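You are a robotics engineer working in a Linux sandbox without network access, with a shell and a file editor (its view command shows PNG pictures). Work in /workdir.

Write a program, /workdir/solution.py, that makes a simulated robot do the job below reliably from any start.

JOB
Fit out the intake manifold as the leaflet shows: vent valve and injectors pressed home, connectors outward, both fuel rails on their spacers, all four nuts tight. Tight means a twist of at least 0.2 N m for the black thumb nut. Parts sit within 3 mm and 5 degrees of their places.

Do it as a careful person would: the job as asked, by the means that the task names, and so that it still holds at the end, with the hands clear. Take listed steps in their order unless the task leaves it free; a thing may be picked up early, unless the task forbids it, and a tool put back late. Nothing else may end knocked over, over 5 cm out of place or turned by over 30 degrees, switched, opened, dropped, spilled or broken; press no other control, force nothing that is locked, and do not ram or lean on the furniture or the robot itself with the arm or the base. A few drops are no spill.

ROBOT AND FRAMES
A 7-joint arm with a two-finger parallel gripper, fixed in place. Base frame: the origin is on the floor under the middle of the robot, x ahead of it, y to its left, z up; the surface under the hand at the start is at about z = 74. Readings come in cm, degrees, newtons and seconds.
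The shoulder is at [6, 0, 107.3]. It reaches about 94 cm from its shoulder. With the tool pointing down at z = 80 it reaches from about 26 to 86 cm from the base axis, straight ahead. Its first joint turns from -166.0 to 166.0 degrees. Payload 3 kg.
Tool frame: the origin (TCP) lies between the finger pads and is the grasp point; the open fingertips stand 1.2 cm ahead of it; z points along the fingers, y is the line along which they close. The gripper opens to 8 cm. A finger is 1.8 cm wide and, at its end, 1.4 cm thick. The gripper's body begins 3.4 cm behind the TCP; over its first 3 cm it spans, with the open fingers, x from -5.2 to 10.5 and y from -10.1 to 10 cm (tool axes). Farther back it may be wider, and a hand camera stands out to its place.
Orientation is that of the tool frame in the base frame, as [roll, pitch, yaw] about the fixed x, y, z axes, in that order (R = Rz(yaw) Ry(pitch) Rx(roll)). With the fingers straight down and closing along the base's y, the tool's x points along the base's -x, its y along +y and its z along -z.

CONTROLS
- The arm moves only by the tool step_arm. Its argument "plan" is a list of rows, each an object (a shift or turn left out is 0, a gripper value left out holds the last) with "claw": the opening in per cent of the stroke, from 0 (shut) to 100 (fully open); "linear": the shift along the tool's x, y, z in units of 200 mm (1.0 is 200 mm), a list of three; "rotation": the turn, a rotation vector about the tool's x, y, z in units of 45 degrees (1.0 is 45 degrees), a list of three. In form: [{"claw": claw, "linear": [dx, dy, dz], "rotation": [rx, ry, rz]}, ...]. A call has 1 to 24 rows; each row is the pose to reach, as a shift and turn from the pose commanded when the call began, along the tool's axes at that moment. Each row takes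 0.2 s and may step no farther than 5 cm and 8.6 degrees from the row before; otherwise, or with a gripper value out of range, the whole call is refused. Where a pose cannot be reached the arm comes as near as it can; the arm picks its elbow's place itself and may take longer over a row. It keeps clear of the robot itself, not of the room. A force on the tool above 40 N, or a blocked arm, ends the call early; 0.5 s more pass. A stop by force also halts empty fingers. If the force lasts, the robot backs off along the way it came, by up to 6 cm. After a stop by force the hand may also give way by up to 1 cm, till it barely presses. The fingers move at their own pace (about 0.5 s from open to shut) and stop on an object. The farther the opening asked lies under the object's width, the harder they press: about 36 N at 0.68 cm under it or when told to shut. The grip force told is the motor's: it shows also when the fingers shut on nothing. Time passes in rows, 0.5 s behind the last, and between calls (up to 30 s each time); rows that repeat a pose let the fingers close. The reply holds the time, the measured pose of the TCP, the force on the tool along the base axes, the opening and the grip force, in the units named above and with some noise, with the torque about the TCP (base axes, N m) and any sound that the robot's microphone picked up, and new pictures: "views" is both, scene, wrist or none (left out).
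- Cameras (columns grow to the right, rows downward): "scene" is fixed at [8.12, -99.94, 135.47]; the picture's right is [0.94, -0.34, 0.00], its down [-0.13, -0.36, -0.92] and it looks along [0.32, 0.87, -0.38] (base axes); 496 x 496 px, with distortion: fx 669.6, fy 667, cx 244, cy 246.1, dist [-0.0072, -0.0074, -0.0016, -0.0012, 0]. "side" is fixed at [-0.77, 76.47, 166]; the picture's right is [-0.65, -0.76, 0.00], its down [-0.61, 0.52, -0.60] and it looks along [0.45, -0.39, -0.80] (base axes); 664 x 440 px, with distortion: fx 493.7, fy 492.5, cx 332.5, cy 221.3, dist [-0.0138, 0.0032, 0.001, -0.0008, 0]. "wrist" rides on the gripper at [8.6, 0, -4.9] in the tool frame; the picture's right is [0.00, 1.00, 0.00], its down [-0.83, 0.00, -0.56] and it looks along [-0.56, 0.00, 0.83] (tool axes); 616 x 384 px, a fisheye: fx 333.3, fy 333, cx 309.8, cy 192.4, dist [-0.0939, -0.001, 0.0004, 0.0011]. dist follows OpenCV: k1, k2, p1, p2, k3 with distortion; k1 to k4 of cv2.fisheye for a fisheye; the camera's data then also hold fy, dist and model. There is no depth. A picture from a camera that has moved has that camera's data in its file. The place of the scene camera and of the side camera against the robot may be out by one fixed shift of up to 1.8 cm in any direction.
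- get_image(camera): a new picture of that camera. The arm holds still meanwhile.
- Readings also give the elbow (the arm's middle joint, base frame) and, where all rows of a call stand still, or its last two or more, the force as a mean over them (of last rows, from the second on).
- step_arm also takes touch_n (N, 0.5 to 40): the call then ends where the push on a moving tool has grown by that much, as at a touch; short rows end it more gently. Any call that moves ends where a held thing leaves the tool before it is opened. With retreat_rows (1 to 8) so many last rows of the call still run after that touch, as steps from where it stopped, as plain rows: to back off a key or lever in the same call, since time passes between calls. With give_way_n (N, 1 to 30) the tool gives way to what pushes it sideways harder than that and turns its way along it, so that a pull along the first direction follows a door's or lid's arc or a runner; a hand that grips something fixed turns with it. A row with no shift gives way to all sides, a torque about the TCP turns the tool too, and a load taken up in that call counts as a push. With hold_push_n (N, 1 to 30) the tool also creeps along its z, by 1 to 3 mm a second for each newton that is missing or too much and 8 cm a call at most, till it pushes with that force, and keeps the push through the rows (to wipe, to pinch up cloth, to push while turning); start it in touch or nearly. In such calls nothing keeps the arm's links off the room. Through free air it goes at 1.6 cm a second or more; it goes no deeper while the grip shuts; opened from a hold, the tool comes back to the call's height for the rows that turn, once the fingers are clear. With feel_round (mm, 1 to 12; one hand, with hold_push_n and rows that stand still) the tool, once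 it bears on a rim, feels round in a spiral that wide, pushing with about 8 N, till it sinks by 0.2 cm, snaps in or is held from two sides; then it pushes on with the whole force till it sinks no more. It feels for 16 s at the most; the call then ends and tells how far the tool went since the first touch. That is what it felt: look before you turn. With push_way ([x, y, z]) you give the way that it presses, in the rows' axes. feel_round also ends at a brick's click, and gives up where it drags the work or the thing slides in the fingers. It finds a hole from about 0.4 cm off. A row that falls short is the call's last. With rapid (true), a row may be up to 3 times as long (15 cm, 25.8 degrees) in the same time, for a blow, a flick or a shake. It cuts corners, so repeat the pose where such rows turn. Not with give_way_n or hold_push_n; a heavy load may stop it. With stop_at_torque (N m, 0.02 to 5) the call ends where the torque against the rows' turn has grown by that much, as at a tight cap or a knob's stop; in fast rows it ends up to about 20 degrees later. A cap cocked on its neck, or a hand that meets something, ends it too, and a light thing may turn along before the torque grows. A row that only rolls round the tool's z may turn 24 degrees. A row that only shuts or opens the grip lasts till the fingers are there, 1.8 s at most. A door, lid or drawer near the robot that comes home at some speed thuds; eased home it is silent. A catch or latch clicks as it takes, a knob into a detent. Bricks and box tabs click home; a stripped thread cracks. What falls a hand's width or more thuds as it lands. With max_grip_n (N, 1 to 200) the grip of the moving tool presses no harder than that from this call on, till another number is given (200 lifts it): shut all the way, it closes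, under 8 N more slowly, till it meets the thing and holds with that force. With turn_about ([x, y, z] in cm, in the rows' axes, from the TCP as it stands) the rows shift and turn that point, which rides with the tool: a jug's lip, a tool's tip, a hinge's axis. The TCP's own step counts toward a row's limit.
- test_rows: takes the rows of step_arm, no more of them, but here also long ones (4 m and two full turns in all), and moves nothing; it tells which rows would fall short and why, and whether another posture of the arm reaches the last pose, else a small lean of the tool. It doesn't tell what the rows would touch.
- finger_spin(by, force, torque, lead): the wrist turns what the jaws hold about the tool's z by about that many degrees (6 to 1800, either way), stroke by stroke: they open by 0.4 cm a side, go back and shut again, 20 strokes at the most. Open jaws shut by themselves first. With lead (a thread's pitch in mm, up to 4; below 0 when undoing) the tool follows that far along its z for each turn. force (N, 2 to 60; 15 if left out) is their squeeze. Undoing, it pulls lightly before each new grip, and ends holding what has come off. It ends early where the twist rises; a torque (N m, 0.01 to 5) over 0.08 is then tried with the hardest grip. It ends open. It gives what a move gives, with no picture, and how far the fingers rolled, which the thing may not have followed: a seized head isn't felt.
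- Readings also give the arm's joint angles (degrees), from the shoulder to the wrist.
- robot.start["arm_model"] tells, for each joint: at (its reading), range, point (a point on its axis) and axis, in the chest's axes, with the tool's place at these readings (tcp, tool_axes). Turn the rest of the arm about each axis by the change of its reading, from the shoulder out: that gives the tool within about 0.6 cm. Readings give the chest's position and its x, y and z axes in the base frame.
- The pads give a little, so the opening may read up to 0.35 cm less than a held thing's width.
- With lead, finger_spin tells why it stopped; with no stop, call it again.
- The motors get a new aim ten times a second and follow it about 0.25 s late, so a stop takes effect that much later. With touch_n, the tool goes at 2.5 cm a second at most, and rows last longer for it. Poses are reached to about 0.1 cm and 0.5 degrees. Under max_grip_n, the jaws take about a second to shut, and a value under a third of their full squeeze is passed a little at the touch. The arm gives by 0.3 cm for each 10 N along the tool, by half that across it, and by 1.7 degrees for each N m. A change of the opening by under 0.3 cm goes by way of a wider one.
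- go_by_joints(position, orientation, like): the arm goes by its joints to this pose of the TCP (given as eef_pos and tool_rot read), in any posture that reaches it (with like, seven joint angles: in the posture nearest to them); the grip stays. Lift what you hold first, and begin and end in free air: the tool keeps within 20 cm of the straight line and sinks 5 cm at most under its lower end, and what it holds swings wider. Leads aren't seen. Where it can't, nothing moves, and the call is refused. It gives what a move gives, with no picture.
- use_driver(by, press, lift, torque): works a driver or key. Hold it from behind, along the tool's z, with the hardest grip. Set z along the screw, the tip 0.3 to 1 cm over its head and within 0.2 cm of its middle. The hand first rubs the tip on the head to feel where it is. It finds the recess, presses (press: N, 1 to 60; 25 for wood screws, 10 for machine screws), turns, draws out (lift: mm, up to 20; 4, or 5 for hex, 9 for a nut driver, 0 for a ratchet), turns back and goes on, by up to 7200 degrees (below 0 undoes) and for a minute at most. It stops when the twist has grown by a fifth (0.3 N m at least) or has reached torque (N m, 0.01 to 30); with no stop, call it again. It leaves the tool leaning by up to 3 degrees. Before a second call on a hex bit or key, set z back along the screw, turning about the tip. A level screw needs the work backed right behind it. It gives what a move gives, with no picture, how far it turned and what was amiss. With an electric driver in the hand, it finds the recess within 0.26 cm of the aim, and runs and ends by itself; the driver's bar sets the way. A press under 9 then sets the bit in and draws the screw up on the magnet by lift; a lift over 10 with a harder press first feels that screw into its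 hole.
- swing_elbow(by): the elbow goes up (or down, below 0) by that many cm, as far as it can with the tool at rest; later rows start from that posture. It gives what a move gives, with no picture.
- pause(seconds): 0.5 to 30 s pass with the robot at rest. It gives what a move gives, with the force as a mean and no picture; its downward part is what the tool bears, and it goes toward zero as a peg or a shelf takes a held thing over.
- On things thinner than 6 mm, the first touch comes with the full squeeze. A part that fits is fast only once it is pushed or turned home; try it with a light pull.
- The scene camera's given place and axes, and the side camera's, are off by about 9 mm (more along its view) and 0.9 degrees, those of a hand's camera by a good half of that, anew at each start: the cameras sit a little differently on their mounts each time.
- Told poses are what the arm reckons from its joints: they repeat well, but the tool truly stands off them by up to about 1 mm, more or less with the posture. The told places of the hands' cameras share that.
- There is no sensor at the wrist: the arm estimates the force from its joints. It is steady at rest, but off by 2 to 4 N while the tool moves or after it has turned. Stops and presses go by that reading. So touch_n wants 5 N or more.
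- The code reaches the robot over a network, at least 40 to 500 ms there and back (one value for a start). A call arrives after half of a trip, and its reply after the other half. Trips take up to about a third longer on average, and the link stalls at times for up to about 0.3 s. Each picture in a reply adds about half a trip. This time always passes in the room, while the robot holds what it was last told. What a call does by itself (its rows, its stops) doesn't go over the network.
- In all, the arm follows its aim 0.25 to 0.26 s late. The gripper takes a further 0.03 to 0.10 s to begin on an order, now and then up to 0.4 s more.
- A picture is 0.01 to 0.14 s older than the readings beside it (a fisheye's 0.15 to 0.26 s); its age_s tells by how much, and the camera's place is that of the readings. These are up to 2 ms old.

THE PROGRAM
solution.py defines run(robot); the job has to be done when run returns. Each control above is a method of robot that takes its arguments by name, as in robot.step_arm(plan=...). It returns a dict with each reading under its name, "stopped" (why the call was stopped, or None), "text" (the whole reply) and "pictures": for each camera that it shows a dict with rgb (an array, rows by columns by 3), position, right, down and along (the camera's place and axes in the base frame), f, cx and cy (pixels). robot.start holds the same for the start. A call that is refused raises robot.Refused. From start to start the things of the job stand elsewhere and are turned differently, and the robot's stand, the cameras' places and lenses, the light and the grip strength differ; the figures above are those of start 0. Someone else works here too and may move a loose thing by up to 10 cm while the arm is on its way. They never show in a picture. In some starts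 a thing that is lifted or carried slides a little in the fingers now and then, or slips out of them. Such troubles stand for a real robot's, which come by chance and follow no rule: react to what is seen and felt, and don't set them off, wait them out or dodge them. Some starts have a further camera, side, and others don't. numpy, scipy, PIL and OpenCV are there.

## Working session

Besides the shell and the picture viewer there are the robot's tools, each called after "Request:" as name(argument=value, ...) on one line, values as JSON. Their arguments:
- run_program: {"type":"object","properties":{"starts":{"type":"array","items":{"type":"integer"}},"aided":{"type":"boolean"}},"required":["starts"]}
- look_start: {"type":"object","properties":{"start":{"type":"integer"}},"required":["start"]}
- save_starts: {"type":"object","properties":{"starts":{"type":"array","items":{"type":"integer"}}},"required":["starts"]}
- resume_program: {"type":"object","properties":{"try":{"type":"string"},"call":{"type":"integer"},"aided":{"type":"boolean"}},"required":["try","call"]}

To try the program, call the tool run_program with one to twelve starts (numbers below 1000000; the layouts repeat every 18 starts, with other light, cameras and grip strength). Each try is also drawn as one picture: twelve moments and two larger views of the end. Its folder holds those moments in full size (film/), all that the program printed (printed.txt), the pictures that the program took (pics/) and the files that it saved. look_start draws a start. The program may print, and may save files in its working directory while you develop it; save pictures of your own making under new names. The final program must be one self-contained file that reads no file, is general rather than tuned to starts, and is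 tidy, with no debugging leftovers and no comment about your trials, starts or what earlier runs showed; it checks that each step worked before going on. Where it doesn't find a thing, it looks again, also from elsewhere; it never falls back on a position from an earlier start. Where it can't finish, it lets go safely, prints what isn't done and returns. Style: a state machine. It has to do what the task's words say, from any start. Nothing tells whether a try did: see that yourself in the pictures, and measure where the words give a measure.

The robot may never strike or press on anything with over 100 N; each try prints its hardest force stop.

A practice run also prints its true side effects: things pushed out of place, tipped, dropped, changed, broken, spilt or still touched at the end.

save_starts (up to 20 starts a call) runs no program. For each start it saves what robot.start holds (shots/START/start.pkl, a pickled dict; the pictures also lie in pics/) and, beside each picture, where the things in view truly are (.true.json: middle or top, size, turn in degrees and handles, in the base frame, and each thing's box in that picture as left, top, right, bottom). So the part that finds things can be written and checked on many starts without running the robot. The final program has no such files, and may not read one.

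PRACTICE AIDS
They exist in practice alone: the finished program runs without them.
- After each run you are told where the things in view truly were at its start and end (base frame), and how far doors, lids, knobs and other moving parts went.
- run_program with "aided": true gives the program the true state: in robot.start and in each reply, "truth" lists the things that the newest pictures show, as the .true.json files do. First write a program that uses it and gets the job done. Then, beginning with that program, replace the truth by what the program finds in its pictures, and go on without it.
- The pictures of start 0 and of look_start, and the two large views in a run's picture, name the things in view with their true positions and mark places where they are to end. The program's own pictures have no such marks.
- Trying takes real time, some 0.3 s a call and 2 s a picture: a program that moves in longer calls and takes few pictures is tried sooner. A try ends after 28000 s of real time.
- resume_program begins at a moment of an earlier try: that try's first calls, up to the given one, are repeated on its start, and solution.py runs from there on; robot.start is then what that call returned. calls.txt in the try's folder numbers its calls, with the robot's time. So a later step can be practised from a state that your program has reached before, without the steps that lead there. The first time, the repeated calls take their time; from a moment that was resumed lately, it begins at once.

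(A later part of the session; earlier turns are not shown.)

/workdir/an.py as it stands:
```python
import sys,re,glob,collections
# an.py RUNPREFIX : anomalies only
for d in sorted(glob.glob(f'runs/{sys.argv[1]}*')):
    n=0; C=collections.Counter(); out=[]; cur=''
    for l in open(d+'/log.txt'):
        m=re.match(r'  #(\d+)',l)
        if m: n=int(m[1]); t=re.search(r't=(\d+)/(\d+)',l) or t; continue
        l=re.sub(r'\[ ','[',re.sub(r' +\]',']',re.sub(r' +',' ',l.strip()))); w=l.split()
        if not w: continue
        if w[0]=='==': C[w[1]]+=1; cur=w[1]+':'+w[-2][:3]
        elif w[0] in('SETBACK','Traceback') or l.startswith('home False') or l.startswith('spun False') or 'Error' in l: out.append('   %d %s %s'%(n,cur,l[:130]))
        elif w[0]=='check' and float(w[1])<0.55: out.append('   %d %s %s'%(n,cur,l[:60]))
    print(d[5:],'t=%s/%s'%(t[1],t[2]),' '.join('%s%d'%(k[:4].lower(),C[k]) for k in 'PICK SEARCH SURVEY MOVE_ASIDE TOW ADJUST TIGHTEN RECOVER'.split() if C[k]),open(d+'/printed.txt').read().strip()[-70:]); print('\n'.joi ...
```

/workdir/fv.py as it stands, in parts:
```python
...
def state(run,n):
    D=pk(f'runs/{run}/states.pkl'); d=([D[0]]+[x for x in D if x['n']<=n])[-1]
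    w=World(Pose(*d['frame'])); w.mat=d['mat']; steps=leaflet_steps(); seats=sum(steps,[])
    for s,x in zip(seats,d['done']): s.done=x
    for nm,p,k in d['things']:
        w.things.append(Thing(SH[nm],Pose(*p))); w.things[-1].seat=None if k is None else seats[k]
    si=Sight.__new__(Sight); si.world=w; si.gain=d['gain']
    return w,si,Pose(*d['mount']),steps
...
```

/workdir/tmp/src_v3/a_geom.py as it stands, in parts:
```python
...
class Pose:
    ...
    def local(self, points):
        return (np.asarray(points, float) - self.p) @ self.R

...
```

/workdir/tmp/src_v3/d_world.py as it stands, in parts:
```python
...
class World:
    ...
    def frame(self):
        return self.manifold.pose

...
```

Request:
run_program(starts=[0,3,4,6,9,10,11,12], aided=true)

```text
start 0: the program ran to its end; ended at 819 s after 304 calls; force stops 21, the hardest at 56 N; side effects: none; picture: runs/016_start0/film.png
truly, at the start (base frame, cm): rail spacer middle [53.7, 1.7, 75.5], turned 69.0 degrees; rail spacer middle [65.6, -3.4, 75.5], turned -90.0 degrees; rail spacer middle [32.5, -15.7, 75.5], turned -60.0 degrees; rail spacer middle [61.0, -0.4, 75.5], turned -83.0 degrees; fuel rail middle [72.8, 47.8, 75.2], turned -88.0 degrees; fuel rail middle [73.2, 0.5, 75.2], turned -92.0 degrees; fuel injector middle [33.2, 40.2, 74.9], turned -81.0 degrees; fuel injector middle [34.0, 56.7, 74.9], turned 0.0 degrees; fuel injector middle [35.3, 45.8, 74.9], turned 102.0 degrees; fuel injector middle [56.9, 69.8, 74.9], turned -165.0 degrees; fuel injector middle [33.5, 28.7, 74.9], turned 109.0 degrees; fuel injector middle [64.2, 50.1, 74.9], turned 67.0 degrees; fuel injector middle [46.8, 69.3, 74.9], turned 120.0 degrees; fuel injector middle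 [69.5, 23.9, 74.9], turned 46.0 degrees; black thumb nut middle [55.4, -6.2, 75.6], turned 177.0 degrees; black thumb nut middle [58.8, -25.4, 74.8], turned 117.0 degrees
truly, at the end (base frame, cm): rail spacer middle [53.7, 1.7, 75.5], turned 69.0 degrees; rail spacer middle [65.6, -3.4, 75.5], turned -90.0 degrees; rail spacer middle [32.5, -15.7, 75.5], turned -60.0 degrees; rail spacer middle [61.0, -0.4, 75.5], turned -83.0 degrees; fuel rail middle [72.8, 47.8, 75.2], turned -88.0 degrees; fuel rail middle [73.2, 0.5, 75.2], turned -92.0 degrees; fuel injector middle [62.0, 29.6, 82.3], turned 89.0 degrees; fuel injector middle [40.0, 29.6, 82.3], turned -92.0 degrees; fuel injector middle [62.0, 18.4, 82.3], turned 90.0 degrees; fuel injector middle [56.9, 69.8, 74.9], turned -165.0 degrees; fuel injector middle [62.0, 7.3, 82.3], turned 92.0 degrees; fuel injector middle [40.0, 7.2, 82.3], turned -90.0 degrees; fuel injector middle [10.3, 13.1, 5.3], turned -179.0 degrees; fuel injector middle [78.6, 1.4, 74.9], turned 39.0 degrees; black thumb nut middle [55.4, -6.2, 75.6], turned 177.0 degrees; black thumb nut middle [58.8, -25.4, 74.8], turned 117.0 degrees
Not done: 3 x injector, 4 x spacer, 2 x fuel rail, 4 x nut

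start 3: the program ran to its end; ended at 2493 s after 616 calls; force stops 0; side effects: none; picture: runs/016_start3/film.png
truly, at the start (base frame, cm): rail spacer middle [3.1, -43.0, 75.5], turned 143.0 degrees; rail spacer middle [-11.7, -65.0, 75.5], turned 65.0 degrees; rail spacer middle [2.4, -81.5, 75.5], turned 135.0 degrees; rail spacer middle [-10.1, -55.9, 75.5], turned 87.0 degrees; fuel rail middle [55.8, -46.2, 75.2], turned -135.0 degrees; fuel rail middle [24.4, -78.0, 75.2], turned -136.0 degrees; fuel injector middle [39.8, -7.6, 74.9], turned 77.0 degrees; fuel injector middle [56.3, -15.0, 74.9], turned 150.0 degrees; fuel injector middle [42.7, -49.7, 74.9], turned -49.0 degrees; fuel injector middle [59.2, -22.9, 74.9], turned 120.0 degrees; fuel injector middle [46.0, -12.4, 74.9], turned 13.0 degrees; fuel injector middle [52.2, -39.4, 74.9], turned 154.0 degrees; fuel injector middle [68.4, -45.3, 74.9], turned -29.0 degrees; fuel injector middle [58.9, -34.4, 74.9], turned -172.0 degrees; black thumb nut middle [18.6, -74.3, 74.8], turned 100.0 degrees; black thumb nut middle [27.1, -67.4, 74.8], turned -56.0 degrees
truly, at the end (base frame, cm): rail spacer middle [38.2, -45.0, 84.5], turned -166.0 degrees; rail spacer middle [27.2, -34.0, 84.5], turned 132.0 degrees; rail spacer middle [22.3, -60.8, 84.5], turned 156.0 degrees; rail spacer middle [11.3, -49.7, 84.5], turned 126.0 degrees; fuel rail middle [18.3, -41.0, 85.6], turned -135.0 degrees; fuel rail middle [31.2, -53.7, 85.6], turned 45.0 degrees; fuel injector middle [13.0, -43.5, 82.3], turned -135.0 degrees; fuel injector middle [28.6, -59.1, 82.3], turned 46.0 degrees; fuel injector middle [28.8, -27.7, 82.3], turned -137.0 degrees; fuel injector middle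 [5.1, -51.4, 82.3], turned -134.0 degrees; fuel injector middle [44.4, -43.3, 82.3], turned 46.0 degrees; fuel injector middle [20.7, -67.0, 82.3], turned 48.0 degrees; fuel injector middle [20.9, -35.6, 82.3], turned -134.0 degrees; fuel injector middle [36.5, -51.2, 82.3], turned 46.0 degrees; black thumb nut middle [11.3, -49.8, 87.6], turned 64.0 degrees; black thumb nut middle [38.2, -45.0, 87.6], turned -80.0 degrees
The manifold is fitted out.

start 4: the program ran to its end; ended at 2336 s after 577 calls; force stops 0; side effects: none; picture: runs/016_start4/film.png
truly, at the start (base frame, cm): rail spacer middle [53.7, 5.0, 75.5], turned -109.0 degrees; rail spacer middle [69.4, 8.9, 76.3], turned 165.0 degrees; rail spacer middle [38.8, 14.3, 75.5], turned -3.0 degrees; rail spacer middle [73.4, 28.3, 75.5], turned 92.0 degrees; fuel rail middle [41.5, 60.2, 75.2], turned 132.0 degrees; fuel rail middle [80.0, 29.9, 75.2], turned -44.0 degrees; fuel injector middle [32.6, 25.0, 74.9], turned 57.0 degrees; fuel injector middle [14.7, 60.1, 74.9], turned 29.0 degrees; fuel injector middle [25.4, 44.0, 74.9], turned 96.0 degrees; fuel injector middle [22.1, 31.2, 74.9], turned 41.0 degrees; fuel injector middle [36.7, 57.6, 74.9], turned -177.0 degrees; fuel injector middle [54.4, 58.5, 74.9], turned -53.0 degrees; fuel injector middle [15.2, 40.1, 74.9], turned -20.0 degrees; fuel injector middle [42.5, 73.9, 74.9], turned 100.0 degrees; black thumb nut middle [76.4, 24.0, 74.8], turned 143.0 degrees; black thumb nut middle [43.8, 10.3, 74.8], turned 60.0 degrees
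truly, at the end (base frame, cm): rail spacer middle [60.8, 29.4, 84.5], turned -73.0 degrees; rail spacer middle [49.8, 18.4, 84.5], turned 62.0 degrees; rail spacer middle [34.0, 34.2, 84.5], turned 36.0 degrees; rail spacer middle [45.0, 45.2, 84.5], turned 125.0 degrees; fuel rail middle [53.8, 38.2, 85.6], turned 135.0 degrees; fuel rail middle [41.0, 25.5, 85.6], turned -45.0 degrees; fuel injector middle [51.4, 12.2, 82.3], turned -44.0 degrees; fuel injector middle [59.1, 35.7, 82.3], turned 134.0 degrees; fuel injector middle [35.6, 28.0, 82.3], turned -44.0 degrees; fuel injector middle [43.3, 51.5, 82.3], turned 136.0 degrees; fuel injector middle [27.7, 35.9, 82.3], turned -43.0 degrees; fuel injector middle [51.2, 43.5, 82.3], turned 133.0 degrees; fuel injector middle [67.0, 27.7, 82.3], turned 133.0 degrees; fuel injector middle [43.5, 20.1, 82.3], turned -46.0 degrees; black thumb nut middle [60.8, 29.4, 87.6], turned 128.0 degrees; black thumb nut middle [45.0, 45.2, 87.6], turned 74.0 degrees
The manifold is fitted out.

start 6: the program ran to its end; ended at 1573 s after 589 calls; force stops 0; side effects: none; picture: runs/016_start6/film.png
truly, at the start (base frame, cm): rail spacer middle [55.5, 5.9, 75.5], turned 46.0 degrees; rail spacer middle [55.2, -21.3, 75.5], turned -106.0 degrees; rail spacer middle [55.1, 10.7, 75.5], turned -74.0 degrees; rail spacer middle [42.7, -10.7, 76.3], turned 109.0 degrees; fuel rail middle [63.3, 36.9, 75.2], turned -91.0 degrees; fuel rail middle [60.9, -7.9, 75.2], turned -89.0 degrees; fuel injector middle [26.2, 27.3, 74.9], turned -174.0 degrees; fuel injector middle [24.2, 47.7, 74.9], turned 65.0 degrees; fuel injector middle [20.4, 28.6, 74.9], turned 67.0 degrees; fuel injector middle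 [32.8, 36.8, 75.5], turned -106.0 degrees; fuel injector middle [46.5, 57.4, 74.9], turned -143.0 degrees; fuel injector middle [57.1, 19.5, 74.9], turned 162.0 degrees; fuel injector middle [54.9, 56.3, 74.9], turned -73.0 degrees; fuel injector middle [48.6, 40.1, 76.8], turned -174.0 degrees; black thumb nut middle [23.2, -6.3, 74.8], turned -52.0 degrees; black thumb nut middle [22.0, -16.8, 74.8], turned -64.0 degrees
truly, at the end (base frame, cm): rail spacer middle [55.5, 5.9, 75.5], turned 46.0 degrees; rail spacer middle [55.2, -21.3, 75.5], turned -106.0 degrees; rail spacer middle [71.2, -22.1, 75.5], turned -74.0 degrees; rail spacer middle [42.7, -10.7, 76.3], turned 109.0 degrees; fuel rail middle [63.3, 36.9, 75.2], turned -91.0 degrees; fuel rail middle [60.9, -7.9, 75.2], turned -89.0 degrees; fuel injector middle [30.0, -2.8, 82.3], turned -91.0 degrees; fuel injector middle [30.0, 19.6, 82.3], turned -89.0 degrees; fuel injector middle [52.0, 19.6, 82.3], turned 90.0 degrees; fuel injector middle [52.0, 8.4, 82.3], turned 90.0 degrees; fuel injector middle [30.0, 30.7, 82.3], turned -88.0 degrees; fuel injector middle [50.9, 58.2, 74.9], turned 150.0 degrees; fuel injector middle [52.0, 30.8, 82.3], turned 89.0 degrees; fuel injector middle [52.0, -2.7, 82.3], turned 92.0 degrees; black thumb nut middle [23.2, -6.3, 74.8], turned -52.0 degrees; black thumb nut middle [22.0, -16.8, 74.8], turned -64.0 degrees
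Not done: 1 x injector, 4 x spacer, 2 x fuel rail, 4 x nut

start 9: the program ran to its end; ended at 2277 s after 604 calls; force stops 0; side effects: none; picture: runs/016_start9/film.png
truly, at the start (base frame, cm): rail spacer middle [59.3, 39.4, 75.5], turned 82.0 degrees; rail spacer middle [65.0, 17.6, 76.3], turned 135.0 degrees; rail spacer middle [84.6, 31.4, 75.5], turned 155.0 degrees; rail spacer middle [85.3, 12.2, 75.5], turned 131.0 degrees; fuel rail middle [46.3, 62.9, 75.2], turned -45.0 degrees; fuel rail middle [78.4, 30.1, 75.2], turned -45.0 degrees; fuel injector middle [13.7, 41.8, 74.9], turned 66.0 degrees; fuel injector middle [23.1, 31.2, 74.9], turned 176.0 degrees; fuel injector middle [37.7, 61.7, 74.9], turned -114.0 degrees; fuel injector middle [16.6, 36.1, 74.9], turned 21.0 degrees; fuel injector middle [12.4, 57.4, 74.9], turned 117.0 degrees; fuel injector middle [20.6, 65.5, 74.9], turned 153.0 degrees; fuel injector middle [47.8, 52.9, 74.9], turned 51.0 degrees; fuel injector middle [46.1, 73.9, 74.9], turned 42.0 degrees; black thumb nut middle [39.6, 14.0, 74.8], turned 116.0 degrees; black thumb nut middle [47.1, 8.4, 74.8], turned -178.0 degrees
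truly, at the end (base frame, cm): rail spacer middle [34.0, 34.2, 84.5], turned 149.0 degrees; rail spacer middle [60.8, 29.4, 84.5], turned 165.0 degrees; rail spacer middle [45.0, 45.3, 84.5], turned -172.0 degrees; rail spacer middle [49.8, 18.4, 84.5], turned 150.0 degrees; fuel rail middle [53.8, 38.2, 85.6], turned 135.0 degrees; fuel rail middle [40.9, 25.4, 85.6], turned -45.0 degrees; fuel injector middle [51.4, 12.2, 82.3], turned -46.0 degrees; fuel injector middle [59.1, 35.7, 82.3], turned 136.0 degrees; fuel injector middle [67.0, 27.7, 82.3], turned 135.0 degrees; fuel injector middle [43.5, 20.1, 82.3], turned -45.0 degrees; fuel injector middle [27.7, 35.9, 82.3], turned -45.0 degrees; fuel injector middle [51.2, 43.5, 82.3], turned 133.0 degrees; fuel injector middle [35.6, 28.0, 82.3], turned -44.0 degrees; fuel injector middle [43.3, 51.5, 82.3], turned 134.0 degrees; black thumb nut middle [60.8, 29.4, 87.6], turned 140.0 degrees; black thumb nut middle [34.0, 34.2, 87.6], turned -129.0 degrees
The manifold is fitted out.

start 10: the program ran to its end; ended at 1577 s after 602 calls; force stops 0; side effects: none; picture: runs/016_start10/film.png
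truly, at the start (base frame, cm): rail spacer middle [38.8, -29.1, 75.5], turned -103.0 degrees; rail spacer middle [45.3, -53.8, 76.3], turned -66.0 degrees; rail spacer middle [58.9, -42.4, 75.5], turned -53.0 degrees; rail spacer middle [56.0, -71.7, 75.5], turned 167.0 degrees; fuel rail middle [75.5, 9.4, 75.2], turned -94.0 degrees; fuel rail middle [76.3, -49.2, 75.2], turned -90.0 degrees; fuel injector middle [48.2, 23.9, 74.9], turned 100.0 degrees; fuel injector middle [58.2, 21.5, 74.9], turned 51.0 degrees; fuel injector middle [65.9, 3.3, 74.9], turned 131.0 degrees; fuel injector middle [40.8, 15.0, 74.9], turned 169.0 degrees; fuel injector middle [40.6, 0.7, 74.9], turned 163.0 degrees; fuel injector middle [89.2, 7.3, 74.9], turned -20.0 degrees; fuel injector middle [69.7, 23.1, 74.9], turned 84.0 degrees; fuel injector middle [37.8, 5.6, 74.9], turned -5.0 degrees; black thumb nut middle [66.1, -60.1, 74.8], turned 91.0 degrees; black thumb nut middle [68.3, -47.1, 74.8], turned 52.0 degrees
truly, at the end (base frame, cm): rail spacer middle [48.2, -32.2, 84.5], turned -89.0 degrees; rail spacer middle [63.8, -32.2, 84.5], turned -37.0 degrees; rail spacer middle [48.1, -9.8, 84.5], turned -18.0 degrees; rail spacer middle [63.8, -9.8, 84.5], turned -173.0 degrees; fuel rail middle [47.0, -21.0, 85.6], turned -90.0 degrees; fuel rail middle [78.8, -49.1, 75.2], turned -90.0 degrees; fuel injector middle [67.0, -15.4, 82.3], turned 88.0 degrees; fuel injector middle [67.0, -37.8, 82.3], turned 91.0 degrees; fuel injector middle [45.0, -26.6, 82.3], turned -90.0 degrees; fuel injector middle [67.0, -4.2, 82.3], turned 94.0 degrees; fuel injector middle [45.0, -15.4, 82.3], turned -90.0 degrees; fuel injector middle [45.0, -4.2, 82.3], turned -90.0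 degrees; fuel injector middle [45.0, -37.8, 82.3], turned -87.0 degrees; fuel injector middle [67.0, -26.6, 82.3], turned 92.0 degrees; black thumb nut middle [66.1, -60.1, 74.8], turned 91.0 degrees; black thumb nut middle [68.3, -47.1, 74.8], turned 52.0 degrees
Not done: 1 x injector, 1 x fuel rail, 4 x nut

start 11: the program ran to its end; ended at 1955 s after 682 calls; force stops 0; side effects: none; picture: runs/016_start11/film.png
truly, at the start (base frame, cm): rail spacer middle [39.6, -36.1, 75.5], turned -109.0 degrees; rail spacer middle [36.7, -13.1, 75.5], turned 47.0 degrees; rail spacer middle [19.3, -25.8, 75.5], turned 23.0 degrees; rail spacer middle [29.8, -38.0, 76.3], turned -115.0 degrees; fuel rail middle [86.5, -16.2, 75.2], turned 48.0 degrees; fuel rail middle [48.1, -51.8, 75.2], turned -134.0 degrees; fuel injector middle [84.3, 16.0, 74.9], turned -77.0 degrees; fuel injector middle [61.9, 15.8, 74.9], turned 13.0 degrees; fuel injector middle [88.5, 6.9, 74.9], turned -67.0 degrees; fuel injector middle [65.5, -0.3, 77.3], turned -69.0 degrees; fuel injector middle [59.6, 8.3, 75.5], turned 162.0 degrees; fuel injector middle [49.6, -1.0, 74.9], turned 175.0 degrees; fuel injector middle [81.2, -8.2, 74.9], turned -52.0 degrees; fuel injector middle [76.6, 21.5, 74.9], turned 39.0 degrees; black thumb nut middle [29.8, -58.2, 74.8], turned 67.0 degrees; black thumb nut middle [10.1, -44.0, 74.8], turned -132.0 degrees
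truly, at the end (base frame, cm): rail spacer middle [39.6, -21.5, 84.5], turned -77.0 degrees; rail spacer middle [50.7, -32.5, 84.5], turned -78.0 degrees; rail spacer middle [66.5, -16.7, 84.5], turned 62.0 degrees; rail spacer middle [55.4, -5.6, 84.5], turned -69.0 degrees; fuel rail middle [28.2, -70.3, 76.2], turned 45.0 degrees; fuel rail middle [59.4, -25.5, 85.6], turned 45.0 degrees; fuel injector middle [56.9, -30.8, 82.3], turned 46.0 degrees; fuel injector middle [48.9, -38.8, 82.3], turned 42.0 degrees; fuel injector middle [49.2, -7.3, 82.3], turned -135.0 degrees; fuel injector middle [64.8, -22.9, 82.3], turned 44.0 degrees; fuel injector middle [41.4, -15.2, 82.3], turned -142.0 degrees; fuel injector middle [57.1, 0.6, 82.3], turned -137.0 degrees; fuel injector middle [72.7, -15.0, 82.3], turned 45.0 degrees; fuel injector middle [33.4, -23.1, 82.3], turned -138.0 degrees; black thumb nut middle [29.8, -58.2, 74.8], turned 67.0 degrees; black thumb nut middle [10.1, -44.0, 74.8], turned -132.0 degrees
it)
                 ~~~~~~~~~~~~~~~~~~^^^^^^^^^^^^^^^^^^^^^^^^^^^^^^^^^^^
  File "solution.py", line 1385, in grasp
    options = self.grasp_options(thing, direct) if direct or best.cost > CARRY else []
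              ~~~~~~~~~~~~~~~~~~^^^^^^^^^^^^^^^
  File "solution.py", line 1377, in grasp_options
    floors = lowest([pose for _, pose in options], hand_boxes(2))
  File "solution.py", line 635, in lowest
    return p[:, 2] + (R[:, 2] @ boxes[:, :3].T - abs(R[:, 2]) @ boxes[:, 3:6].T).min(1)
           ~^^^^^^
IndexError: too many indices for array: array is 1-dimensional, but 2 were indexed

start 12: the program ran to its end; ended at 2504 s after 635 calls; force stops 0; side effects: none; picture: runs/016_start12/film.png
truly, at the start (base frame, cm): rail spacer middle [62.0, 14.7, 76.3], turned -139.0 degrees; rail spacer middle [65.9, -3.7, 75.5], turned 137.0 degrees; rail spacer middle [67.0, 13.8, 76.3], turned 132.0 degrees; rail spacer middle [59.0, 6.0, 76.3], turned 45.0 degrees; fuel rail middle [40.8, 62.9, 75.2], turned -47.0 degrees; fuel rail middle [77.4, 21.5, 75.2], turned 138.0 degrees; fuel injector middle [15.0, 30.2, 74.9], turned 140.0 degrees; fuel injector middle [31.5, 61.4, 74.9], turned 56.0 degrees; fuel injector middle [22.5, 32.3, 76.9], turned 129.0 degrees; fuel injector middle [3.6, 43.7, 74.9], turned 167.0 degrees; fuel injector middle [14.7, 60.2, 74.9], turned -130.0 degrees; fuel injector middle [6.9, 61.7, 74.9], turned 117.0 degrees; fuel injector middle [13.8, 37.2, 74.9], turned -106.0 degrees; fuel injector middle [42.6, 53.8, 75.4], turned 100.0 degrees; black thumb nut middle [61.6, -5.1, 74.8], turned 38.0 degrees; black thumb nut middle [52.7, -5.3, 74.8], turned 125.0 degrees
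truly, at the end (base frame, cm): rail spacer middle [37.9, 45.2, 84.5], turned -108.0 degrees; rail spacer middle [42.8, 18.4, 84.5], turned 174.0 degrees; rail spacer middle [53.7, 29.4, 84.5], turned 156.0 degrees; rail spacer middle [26.9, 34.2, 84.5], turned 103.0 degrees; fuel rail middle [33.9, 25.4, 85.6], turned -45.0 degrees; fuel rail middle [46.7, 38.3, 85.6], turned 135.0 degrees; fuel injector middle [44.2, 43.6, 82.3], turned 135.0 degrees; fuel injector middle [60.0, 27.8, 82.3], turned 136.0 degrees; fuel injector middle [52.1, 35.6, 82.3], turned 134.0 degrees; fuel injector middle [36.5, 20.1, 82.3], turned -45.0 degrees; fuel injector middle [44.4, 12.2, 82.3], turned -46.0 degrees; fuel injector middle [28.6, 28.0, 82.3], turned -45.0 degrees; fuel injector middle [20.7, 35.9, 82.3], turned -45.0 degrees; fuel injector middle [36.3, 51.5, 82.3], turned 134.0 degrees; black thumb nut middle [26.9, 34.2, 87.6], turned 72.0 degrees; black thumb nut middle [42.7, 18.4, 87.6], turned 132.0 degrees
The manifold is fitted out.
```

```bash
cd /workdir; python3 an.py 016 14
```

```text
016_start0 t=819/1059 pick9 sear2 surv2 move22 adju1 reco22 Not done: 3 x injector, 4 x spacer, 2 x fuel rail, 4 x nut
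   174 FIT:inj SETBACK the injector slipped out
   240 MOVE_ASIDE:inj SETBACK stopped in row 11: the force on the tool passed its limit at 56 N (the readings are from after the stop); the commanded po
   243 MOVE_ASIDE:inj SETBACK stopped in row 3: the force on the tool passed its limit at 40 N (the readings are from after the stop); the commanded pos
   246 MOVE_ASIDE:inj SETBACK stopped in row 4: the force on the tool passed its limit at 40 N (the readings are from after the stop); the commanded pos
   249 MOVE_ASIDE:inj SETBACK stopped in row 5: the force on the tool passed its limit at 43 N (the readings are from after the stop); the commanded pos
   252 MOVE_ASIDE:inj SETBACK stopped in row 3: the force on the tool passed its limit at 40 N (the readings are from after the stop); the commanded pos
   255 MOVE_ASIDE:inj SETBACK stopped in row 5: the force on the tool passed its limit at 40 N (the readings are from after the stop); the commanded pos
   258 MOVE_ASIDE:inj SETBACK stopped in row 4: the force on the tool passed its limit at 40 N (the readings are from after the stop); the commanded pos
   261 MOVE_ASIDE:inj SETBACK stopped in row 3: the force on the tool passed its limit at 40 N (the readings are from after the stop); the commanded pos
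   264 MOVE_ASIDE:inj SETBACK stopped in row 4: the force on the tool passed its limit at 40 N (the readings are from after the stop); the commanded pos
   267 MOVE_ASIDE:inj SETBACK stopped in row 6: the force on the tool passed its limit at 49 N (the readings are from after the stop); the commanded pos
   270 MOVE_ASIDE:inj SETBACK stopped in row 4: the force on the tool passed its limit at 40 N (the readings are from after the stop); the commanded pos
   273 MOVE_ASIDE:inj SETBACK stopped in row 3: the force on the tool passed its limit at 40 N (the readings are from after the stop); the commanded pos
   276 MOVE_ASIDE:inj SETBACK stopped in row 4: the force on the tool passed its limit at 40 N (the readings are from after the stop); the commanded pos
016_start10 t=1577/1953 pick19 sear5 surv4 move4 adju8 reco2 Not done: 1 x injector, 1 x fuel rail, 4 x nut
   253 MOVE_ASIDE:inj SETBACK the injector slipped out
   505 FIT:rai SETBACK the fuel rail slipped out
016_start11 t=1955/2592 pick27 sear13 surv1 move7 tow1 adju8 reco3 too many indices for array: array is 1-dimensional, but 2 were indexed
   496 FIT:rai home False [0.11 0.01 1.38]
   502 FIT:rai SETBACK the fuel rail does not keep still in the fingers
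   505 MOVE_ASIDE:rai SETBACK the fuel rail slipped out
   541 ADJUST:inj SETBACK no room above a fitted part
   556 FIT:rai home False [0.08 0.06 1.42] snap snap
   562 FIT:rai home False [-0.01 0.05 1.4] snap snap
   568 FIT:rai home False [0.04 -0.05 1.37] snap snap
   603 FIT:rai home False [-0.02 -0.01 1.36]
   609 FIT:rai home False [0.06 0.04 1.32]
   615 FIT:rai home False [-0.01 0.08 1.28]
   639 FIT:rai home False [0.01 0.02 1.63]
   645 FIT:rai home False [0.01 0.04 1.57]
   651 FIT:rai home False [0.05 -0.03 1.68]
   682 CHOOSE:rai Traceback (most recent call last):
016_start12 t=2504/2568 pick25 sear6 surv1 move4 adju5 tigh8 reco2 The manifold is fitted out.
   174 RIGHT:inj SETBACK the injector slipped out
   534 PICK:nut SETBACK out of reach, approached as far as the arm can
016_start3 t=2493/2554 pick25 sear6 surv1 move3 adju1 tigh8 reco2 The manifold is fitted out.
   36 FIT:val SETBACK the vent valve slipped out
   210 RIGHT:inj SETBACK the injector slipped out
016_start4 t=2336/2371 pick24 sear5 surv1 move4 adju2 tigh8 reco1 The manifold is fitted out.
   363 FIT:spa SETBACK the spacer slipped out
016_start6 t=1572/1695 pick36 sear28 surv1 move28 adju2 Not done: 1 x injector, 4 x spacer, 2 x fuel rail, 4 x nut
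016_start9 t=2277/2358 pick23 sear4 surv1 move3 adju5 tigh8 reco1 The manifold is fitted out.
   483 FIT:nut SETBACK the nut slipped out
```

```bash
cd /workdir; python3 ls.py 016_start0
```

```text
 LOCATE SURVEY
15 val .85[27.2 28.9 2.1] t0 c0.0 p0 >c0.0 H.90/0 felt [.03 -. -.01] snap C.88 [-. -. .03] [-.8 . -.]
38 inj .71[-21.8 -15.6 .7] t89 c3.4 p-9r-2 H.84/19 >c0.6 H.85/19 [.01 .07 -.14] snap C.72 [.01 .05 -.12] [.6 -. 2.9] y92.0/-87 ADJUST C.74 [-.01 .01 -.15] [-.3 -. -.4] y90.0/-90
76 inj .67[-4.8 -17.5 .6] t89 c3.5 p-9r-2 H.85/21 >c1.0 H.84/21 [-.05 .08 -.16] snap C.75 [-.02 .01 -.14] [-.1 . 2.5] y92.0/-87
102 inj .76[-16.2 -17.7 .7] t91 c2.1 p0 H.76/-21 >c1.3 H.80/-21 [-.02 -.05 -.15] snap C.73 [.03 -.07 -.09] [-.7 -.3 -.2] y89.0/-90
128 inj .69[-32.8 -17. .7] t90 c2.9 p0 H.77/-19 H.83/10 >c0.9 H.80/10 [.02 .03 -.14] snap C.71 [. -.11 -.17] [-.7 .4 -2.3] y-92.0/88
161 inj .72[-45.2 -4.1 .9] t89 c2.8 p9 H.78/-19 >c1.1 | SETBACK the injector slipped out SEARCH SURVEY
196 inj .72[-26.1 13.2 .7] t89 c9.8 p0 MOVE_ASIDE SEARCH
209 inj .67[21.1 25.8 .9] t90 c2.3 p0 H.77/-19 >c1.1 H.82/-19 felt [-.03 -.1 .03] snap C.75 [.09 -.07 -.15] [-.6 -.7 .8] y-90.0/91
234 inj .77[.1 18.6 .9] t90 c9.8 p29 MOVE_ASIDE | SETBACK stopped in row 11: the force on the tool passed its limit at 56 N (the readings are from after the stop); the commanded pose is now the measured one MOVE_ASIDE | SETBACK stopped in row 3: the force on the tool passed its limit at 40 N (the readings are from after the stop); the commanded pose is now the measured one MOVE_ASIDE | SETBACK stopped in row 4: the force on the tool passed its limit at 40 N (the readings are from after the stop); the commanded pose is now the measured one MOVE_ASIDE | SETBACK stopped in row 5: the force on the tool passed its limit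 at 43 N (the readings are from after the stop); the commanded pose is now the measured one MOVE_ASIDE | SETBACK stopped in row 3: the force on the tool passed its limit at 40 N (the readings are from after the stop); the commanded pose is now the measured one MOVE_ASIDE | SETBACK stopped in row 5: the force on the tool passed its limit at 40 N (the readings are from after the stop); the commanded pose is now the measured one MOVE_ASIDE | SETBACK stopped in row 4: the force on the tool passed its limit at 40 N (the readings are from after the stop); the commanded pose is now the measured one MOVE_ASIDE | SETBACK stopped in row 3: the force on the tool passed its limit at 40 N (the readings are from after the stop); the commanded pose is now the measured one MOVE_ASIDE | SETBACK stopped in row 4: the force on the tool passed its limit at 40 N (the readings are from after the stop); the commanded pose is now the measured one MOVE_ASIDE | SETBACK stopped in row 6: the force on the tool passed its limit at 49 N (the readings are from after the stop); the commanded pose is now the measured one MOVE_ASIDE | SETBACK stopped in row 4: the force on the tool passed its limit at 40 N (the readings are from after the stop); the commanded pose is now the measured one MOVE_ASIDE | SETBACK stopped in row 3: the force on the tool passed its limit at 40 N (the readings are from after the stop); the commanded pose is now the measured one MOVE_ASIDE | SETBACK stopped in row 4: the force on the tool passed its limit at 40 N (the readings are from after the stop); the commanded pose is now the measured one MOVE_ASIDE | SETBACK stopped in row 5: the force on the tool passed its limit at 40 N (the readings are from after the stop); the commanded pose is now the measured one MOVE_ASIDE | SETBACK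 stopped in row 3: the force on the tool passed its limit at 40 N (the readings are from after the stop); the commanded pose is now the measured one MOVE_ASIDE | SETBACK stopped in row 3: the force on the tool passed its limit at 40 N (the readings are from after the stop); the commanded pose is now the measured one MOVE_ASIDE | SETBACK stopped in row 4: the force on the tool passed its limit at 40 N (the readings are from after the stop); the commanded pose is now the measured one MOVE_ASIDE | SETBACK stopped in row 3: the force on the tool passed its limit at 40 N (the readings are from after the stop); the commanded pose is now the measured one MOVE_ASIDE | SETBACK stopped in row 3: the force on the tool passed its limit at 40 N (the readings are from after the stop); the commanded pose is now the measured one MOVE_ASIDE | SETBACK stopped in row 3: the force on the tool passed its limit at 40 N (the readings are from after the stop); the commanded pose is now the measured one MOVE_ASIDE | SETBACK stopped in row 4: the force on the tool passed its limit at 40 N (the readings are from after the stop); the commanded pose is now the measured one LEAVE
```

```bash
cd /workdir; python3 ls.py 016_start0 160:182 v; python3 ls.py 016_start0 233:245 v; cat fv.py pv.py
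```

```text
  #160 go_by_joints p=[43.2 32.6 92.75] F=[1.6 .6 .4] gap=8.00/0
  #161 5P p=[43.2 32.57 92.63] F=[1.2 .6 -.8] gap=8.00/0
check .71 [. -.11 -.17] [-.7 .4 -2.3] at [-5.6 -11. 8.1] t1 TRUE [.09 -.12 -.02] t0 y-92.0/88
== CHOOSE injector t=436
== PICK injector t=436
  #162 go_by_joints p=[46.24 68.91 92.61] F=[.8 -.2 1.3] gap=8.00/0
  #163 7P p=[46.15 68.92 82.53] F=[1.7 -1.0 1.3] gap=4.99/0
confirm 3 .72 [.16 .86] at [-45.2 -4.1 .9] t89 TRUE [.06 .08 .13] t90 y120.0/-64
grasp c2.8 w3.7/5.0 True [-45.5 -3.5 1.5] h-60 p9 r0
  #164 4 p=[46.16 69.01 82.46] F=[2.2 -.5 1.0] gap=4.99/0
  #165 15 {touch_n: 7} p=[47.2 69.59 75.58] F=[-1.2 -.3 1.3] gap=4.99/0
  #166 1 {max_grip_n: 200} p=[47.19 69.59 75.57] F=[-.6 -1.0 1.0] gap=3.46/36
  #167 4 p=[47.24 69.61 78.51] F=[-1.1 -.2 1.1] gap=3.46/36
== RIGHT injector t=454
  #168 24 p=[50.8 30.95 87.09] F=[-.9 -.2 -1.4] gap=3.46/35
  #169 22 p=[51.81 2.85 85.66] F=[.2 .8 -4.2] gap=3.46/36
  #170 3 {max_grip_n: 3} p=[51.81 2.86 85.65] F=[-.1 .9 -4.6] gap=3.55/4
  #171 18 {touch_n: 14} p=[51.81 2.82 80.72] F=[-.7 1.5 .8] gap=3.52/4
  #172 1 {max_grip_n: 200} p=[51.81 2.81 80.72] F=[-.5 1.0 .9] gap=3.46/33
  #173 8P p=[51.8 2.01 85.7] F=[.2 .0 -.3] gap=3.46/34
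hold .78 [-.02 -.76 .57] slant -19.1 [.21 7.08] at [22.3 .9 10.4] t19 TRUE [-.23 -.08 .09] t18 y90.0/-87
== FIT injector t=475
placing c1.1 [16.77 -10.2 5.] [16.6 -10.9 9.5] h176 p19 r0
  #174 24 p=[37.71 7.57 86.67] F=[-.5 -.4 4.4] gap=0.00/26 row 24: the held thing left the tool; the commanded pose is {heard: thud}
SETBACK the injector slipped out
== RECOVER injector t=483
  #175 1 p=[37.72 7.57 86.67] F=[-.8 -.6 4.0] gap=1.00/0
  #176 4 p=[37.94 9.19 91.92] F=[.6 .4 2.8] gap=1.00/0
== SEARCH injector t=486
  #177 21P p=[37.08 8.28 94.79] F=[2.1 1.0 .2] gap=8.00/0
  #178 22P p=[37.54 6.27 94.79] F=[-.8 -.5 4.3] gap=8.00/0
  #179 11P p=[34.06 5.07 105.28] F=[-.1 1.0 1.0] gap=8.00/0
  #180 22 p=[41.91 8.4 105.28] F=[-1.0 -.3 5.2] gap=8.00/0
  #181 3P p=[41.91 8.38 105.29] F=[-1.0 -.5 4.8] gap=8.00/0
== SURVEY injector t=507
  #182 17P p=[36.26 36.3 103.48] F=[-.8 .6 3.8] gap=8.00/0

  #233 5P p=[38.73 3.4 92.75] F=[1.6 -1.1 -1.1] gap=7.96/0
  #234 14P p=[44.2 8.29 92.61] F=[1.4 .2 -1.6] gap=7.96/0
check .75 [.09 -.07 -.15] [-.6 -.7 .8] at [16.7 -11. 8.1] t1 TRUE [.06 -.15 -.02] t0 y-90.0/91
== CHOOSE injector t=689
== PICK injector t=689
  #235 15P p=[73.25 19.21 81.89] F=[2.2 -.1 -2.5] gap=6.76/0
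confirm 3 .77 [.07 .47] at [.1 18.6 .9] t90 TRUE [-.19 -.17 .06] t90 y46.0/-132
grasp c9.8 w1.9/6.8 False [2.5 19.9 1.7] h44 p29 r0
  #236 4 p=[73.32 19.18 81.87] F=[1.5 -.6 -2.8] gap=6.76/0
  #237 15 {touch_n: 7} p=[70.84 21.74 75.78] F=[1.4 .3 .0] gap=6.76/0
  #238 1 {max_grip_n: 200} p=[70.85 21.73 75.79] F=[1.3 .2 .5] gap=1.66/36
  #239 4 p=[69.3 21.67 78.39] F=[1.6 .2 -.5] gap=1.66/36
== MOVE_ASIDE injector t=704
  #240 16 p=[77.11 6.29 81.04] F=[-3.8 .1 2.3] gap=1.66/36 row 11: the force on the tool passed its limit at 56 N (the 
SETBACK stopped in row 11: the force on the tool passed its limit at 56 N (the readings are from after the stop); the commanded pose is now the measured one
== RECOVER injector t=709
  #241 1 {max_grip_n: 200} p=[77.02 6.3 81.1] F=[-2.4 .6 1.2] gap=1.66/36 
  #242 3 p=[77.03 6.34 83.02] F=[.0 .8 -.3] gap=1.66/36 
== MOVE_ASIDE injector t=712
  #243 7 p=[77.77 5.49 82.7] F=[1.2 .8 .1] gap=1.66/36 row 3: the force on the tool passed its limit at 40 N (the 
SETBACK stopped in row 3: the force on the tool passed its limit at 40 N (the readings are from after the stop); the commanded pose is now the measured one
== RECOVER injector t=714
  #244 1 {max_grip_n: 200} p=[77.75 5.51 82.71] F=[-.1 .9 -1.3] gap=1.66/37 
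  #245 3 p=[77.81 5.55 84.72] F=[1.5 -.5 -1.7] gap=1.66/36 
== MOVE_ASIDE injector t=717
from dv import *
# fv.py run filter(kind:name) [from:to] size cols : overlays of logged fits
SH={s.name:s for s in (INJECTOR,VALVE,SPACER,NUT,RAIL,RACK,BOARD,BLOCK,LEAFLET,PEGS)}
def pk(f):
    f=open(f,'rb'); L=[]
    while True:
        try: L.append(pickle.load(f))
        except Exception: return L
def state(run,n):
    D=pk(f'runs/{run}/states.pkl'); d=([D[0]]+[x for x in D if x['n']<=n])[-1]
    w=World(Pose(*d['frame'])); w.mat=d['mat']; steps=leaflet_steps(); seats=sum(steps,[])
    for s,x in zip(seats,d['done']): s.done=x
    for nm,p,k in d['things']:
        w.things.append(Thing(SH[nm],Pose(*p))); w.things[-1].seat=None if k is None else seats[k]
    si=Sight.__new__(Sight); si.world=w; si.gain=d['gain']
    return w,si,Pose(*d['mount']),steps
class R0: pass
def planner(run,n):
    w,si,m,steps=state(run,n); L=pk(f'runs/{run}/log.pkl'); r=R0(); r.start=L[0]; arm=Arm(r); arm.mount=m
    arm.read([o for o in L if o['n']<=n and 'wrist_force' in o][-1]); arm.aim=arm.pose
    return w,si,arm,Planner(w,arm),steps
def desc(w,o):
    R=w.frame.R.T@o.R
    return '%s h%d p%d r%d'%(w.frame.local(o.p).round(1),heading(np.cross(R[:,1],UP)),np.degrees(np.arcsin(R[2,0])),np.degrees(np.arcsin(R[2,1])))
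if __name__=='__main__':
    run=sys.argv[1]; kind,name=sys.argv[2].split(':'); a,b=map(int,sys.argv[3].split(':')); V=views(run); ims=[]
    for n,k,nm,p,R in pk(f'runs/{run}/fits.pkl'):
        if k.startswith(kind) and name in nm and a<=n<=b:
            w,si,m,_=state(run,n); pose=Pose(p,R); sk=[t for t in w.things if t.shape.name==nm]
            for v in [v for v in V if v.n<=n][-(2 if k.startswith('check') else 1):]:
                v.remount(m); ims.append(label(overlay(si,SH[nm],pose,v,sk,int(sys.argv[4])),'%d %s'%(n,k)))
    save(mont(ims,int(sys.argv[5])))
from fv import *
# pv.py RUN n1,n2,.. cols [scale] : pictures with world overlay
run=sys.argv[1]; V=views(run); ims=[]
for n in map(int,sys.argv[2].split(',')):
    v=[v for v in V if v.n<=n][-1]; w,si,m,_=state(run,n); v.remount(m); k=float(sys.argv[4]) if sys.argv[4:] else 1
    im=cv2.resize(bgr(v.rgb*si.gain,.75),None,fx=k,fy=k,interpolation=cv2.INTER_CUBIC)
    for t in w.things[2:]:
        P=t.pose(t.shape.points[::3]) if t.shape is not PEGS else t.pose(t.shape.solids[:,:3]+UP)
        for p in v.project(P)*k+(k-1)/2:
            if abs(p).max()<5000: cv2.circle(im,(int(p[0]*16),int(p[1]*16)),10,(255,0,255),-1,cv2.LINE_AA,4)
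    ims.append(label(im,v.n))
save(mont(ims,int(sys.argv[3])))
```

View /workdir/runs/016_start0/film.png

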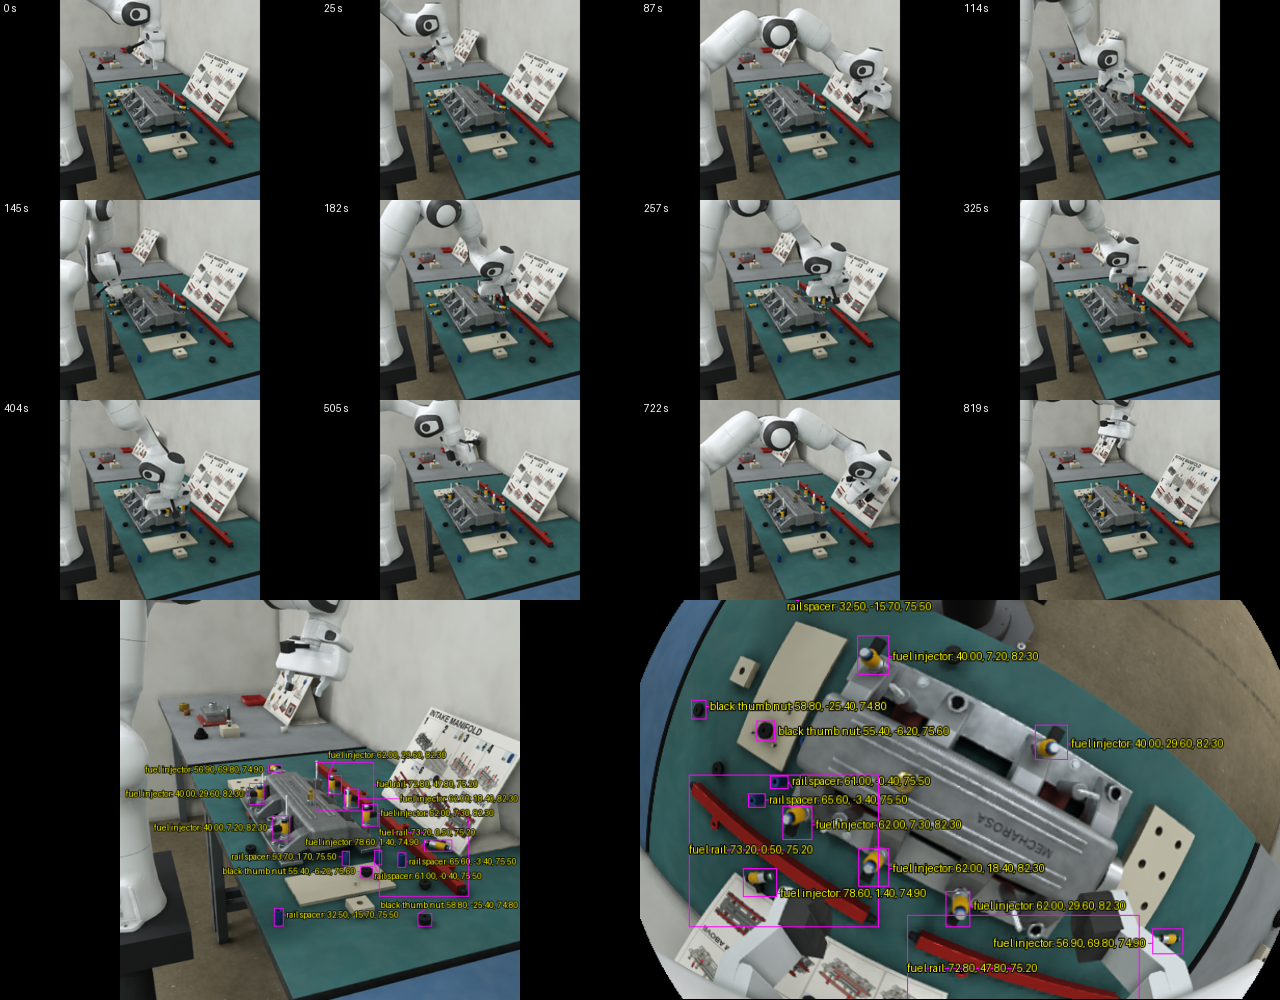

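```bash
cd /workdir; cat > t11.py <<'E'
from fv import *
run=sys.argv[1]
for n in map(int,sys.argv[2:]):
    w,si,m,steps=state(run,n); print(n,[(t.shape.name[:9],w.frame.local(t.middle).round(1).tolist()) for t in w.things[2:] if t.seat is None])
    print(' mat',w.frame.local(np.c_[w.mat,np.zeros(len(w.mat))])[:,:2].round(0).tolist()[::3])
E
python3 t11.py 016_start0 20 200; python3 ls.py 016_start6 | cut -c1-420 | head -24
```

```text
20 [('leaflet', [-0.1, 34.6, 13.0]), ('fuel rail', [-23.8, 21.8, 1.2]), ('fuel rail', [23.4, 22.3, 1.2]), ('injector ', [-31.5, -2.0, 0.9]), ('peg board', [30.6, -2.0, 0.4]), ('valve blo', [41.0, -2.0, 0.9]), ('pegs', [30.6, -2.0, 1.4]), ('injector', [-4.7, -17.5, 1.0]), ('injector', [-16.1, -17.8, 0.9]), ('injector', [0.1, 18.5, 0.9]), ('injector', [-21.7, -15.6, 0.9]), ('injector', [-26.1, 13.1, 0.9]), ('injector', [-32.7, -16.9, 0.9]), ('injector', [-45.1, -4.2, 1.0]), ('injector', [-45.7, 5.9, 1.0]), ('vent valv', [27.2, 28.9, 2.1]), ('spacer', [27.4, 14.6, 1.5]), ('spacer', [22.3, 2.7, 1.5]), ('spacer', [24.4, 10.0, 1.5]), ('spacer', [39.6, -18.5, 1.5]), ('nut', [30.2, 4.4, 1.6]), ('nut', [9.7, -16.6, 0.8]), ('nut', [38.1, 14.6, 0.8]), ('nut', [49.3, 7.8, 0.8])]
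 mat [[32.0, -21.0], [56.0, 45.0], [-57.0, 45.0], [-58.0, 42.0], [-20.0, -21.0]]
200 [('fuel rail', [-23.8, 21.8, 1.2]), ('fuel rail', [23.5, 22.3, 1.2]), ('injector ', [-31.5, -1.9, 0.9]), ('peg board', [30.5, -2.0, 0.4]), ('valve blo', [41.0, -2.0, 0.9]), ('pegs', [30.5, -2.0, 1.4]), ('injector', [-26.1, 13.2, 0.9]), ('injector', [0.1, 18.5, 0.9]), ('injector', [-45.8, 5.9, 0.9]), ('spacer', [27.4, 14.6, 1.5]), ('spacer', [39.7, -18.5, 1.5]), ('spacer', [22.3, 2.7, 1.5]), ('spacer', [24.4, 10.0, 1.5]), ('nut', [30.2, 4.4, 1.6]), ('nut', [38.1, 14.6, 0.8]), ('nut', [9.7, -16.6, 0.8]), ('nut', [49.3, 7.8, 0.8])]
 mat [[59.0, -21.0], [22.0, 46.0], [-57.0, 44.0], [-59.0, -15.0]]
 LOCATE SURVEY
13 inj .71[-13.3 -14.9 .9] t90 c10.2 p-9 MOVE_ASIDE SEARCH
27 spa .85[3.3 14.1 1.5] t0 c8.3 p9 MOVE_ASIDE SEARCH
40 val .83[30.4 -11.5 2.1] t1 c0.6 p9 >c0.1 H.90/-9 felt [-.03 .04 -.07] snap C.88 [-.07 .07 .06] [-.5 -.4 -.3]
62 inj .74[-22.8 -8.1 1.5] t59 c4.4 p19r8 H.77/-11 >c0.2 H.81/-9 felt [-.09 -.01 .] snap C.70 [-.07 .09 -.07] [.4 -. 3.3] y93.0/-87 ADJUST C.69 [-.03 .06 -.04] [.3 -.2 .5] y90.0/-90
102 inj .68[-26.1 7.7 2.9] t26 c1.7 p19 H.78/-12 >c0.8 H.78/-12 [-.08 .03 .04] snap C.69 [-.02 .05 -.06] [-.1 -.4 1.9] y92.0/-88
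126 inj .69[-14.7 -20.6 .9] t90 c3.0 p9 H.83/22 H.81/-1 >c0.9 H.83/-1 felt [-.01 .17 -.28] snap C.69 [-.07 .03 -.05] [. .2 -.7] y90.0/-91
159 inj .64[-33.7 -16.7 .9] t90 c2.5 p0r-4 H.78/-21 >c1.3 H.78/-20 [.02 -.08 .07] snap C.69 [-.04 .02 -.01] [.8 .8 -3.7] y-93.0/86 ADJUST C.70 [-.09 .05 -.08] [.5 1.2 -.9] y-89.0/89
198 inj .69[-42.3 13.8 .9] t90 c2.6 p0 H.77/-18 >c1.9 H.81/-19 [.04 .01 -.01] snap C.70 [-.01 . .01] [.5 .5 -1.] y89.0/-91
225 inj .63[-43.3 5.5 .9] t90 c3.0 p0 H.85/22 >c2.5 H.81/22 [.01 -.21 -.16] snap C.65 [.07 -.03 -.06] [-.1 -.4 2.1] y-88.0/92
250 inj .67[-44.2 -5.9 .9] t90 c4.9 p0r5 H.85/22 >c3.5 H.83/22 [. .1 -.17] snap C.67 [-. -.04 -.09] [. .5 -1.7] y-91.0/88
275 inj .67[-5.6 16.1 .9] t90 c11.5 p9 MOVE_ASIDE SEARCH
288 inj .69[-43.6 10. .9] t90 c8.4 p0 MOVE_ASIDE SEARCH
300 inj .69[-44.2 9.7 .9] t90 c8.3 p0 MOVE_ASIDE SEARCH
312 inj .68[-44. 10. .9] t90 c8.4 p0 MOVE_ASIDE SEARCH
324 inj .67[-44.2 9.9 .9] t90 c8.4 p0 MOVE_ASIDE SEARCH
336 inj .68[-44. 10. .9] t90 c8.3 p0 MOVE_ASIDE SEARCH
348 inj .68[-43.9 10. .9] t90 c8.3 p0 MOVE_ASIDE SEARCH
360 inj .69[-44.1 9.9 .9] t90 c8.3 p0 MOVE_ASIDE SEARCH
372 inj .68[-43.9 10. .9] t90 c8.4 p0 MOVE_ASIDE SEARCH
384 inj .68[-44.1 10. .9] t90 c8.4 p0 MOVE_ASIDE SEARCH
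396 inj .70[-44.1 9.8 .9] t90 c8.3 p0 MOVE_ASIDE SEARCH
408 inj .72[-44.2 9.8 .9] t90 c8.4 p0 MOVE_ASIDE SEARCH
420 inj .69[-44.1 10. .9] t90 c8.3 p0 MOVE_ASIDE SEARCH
```

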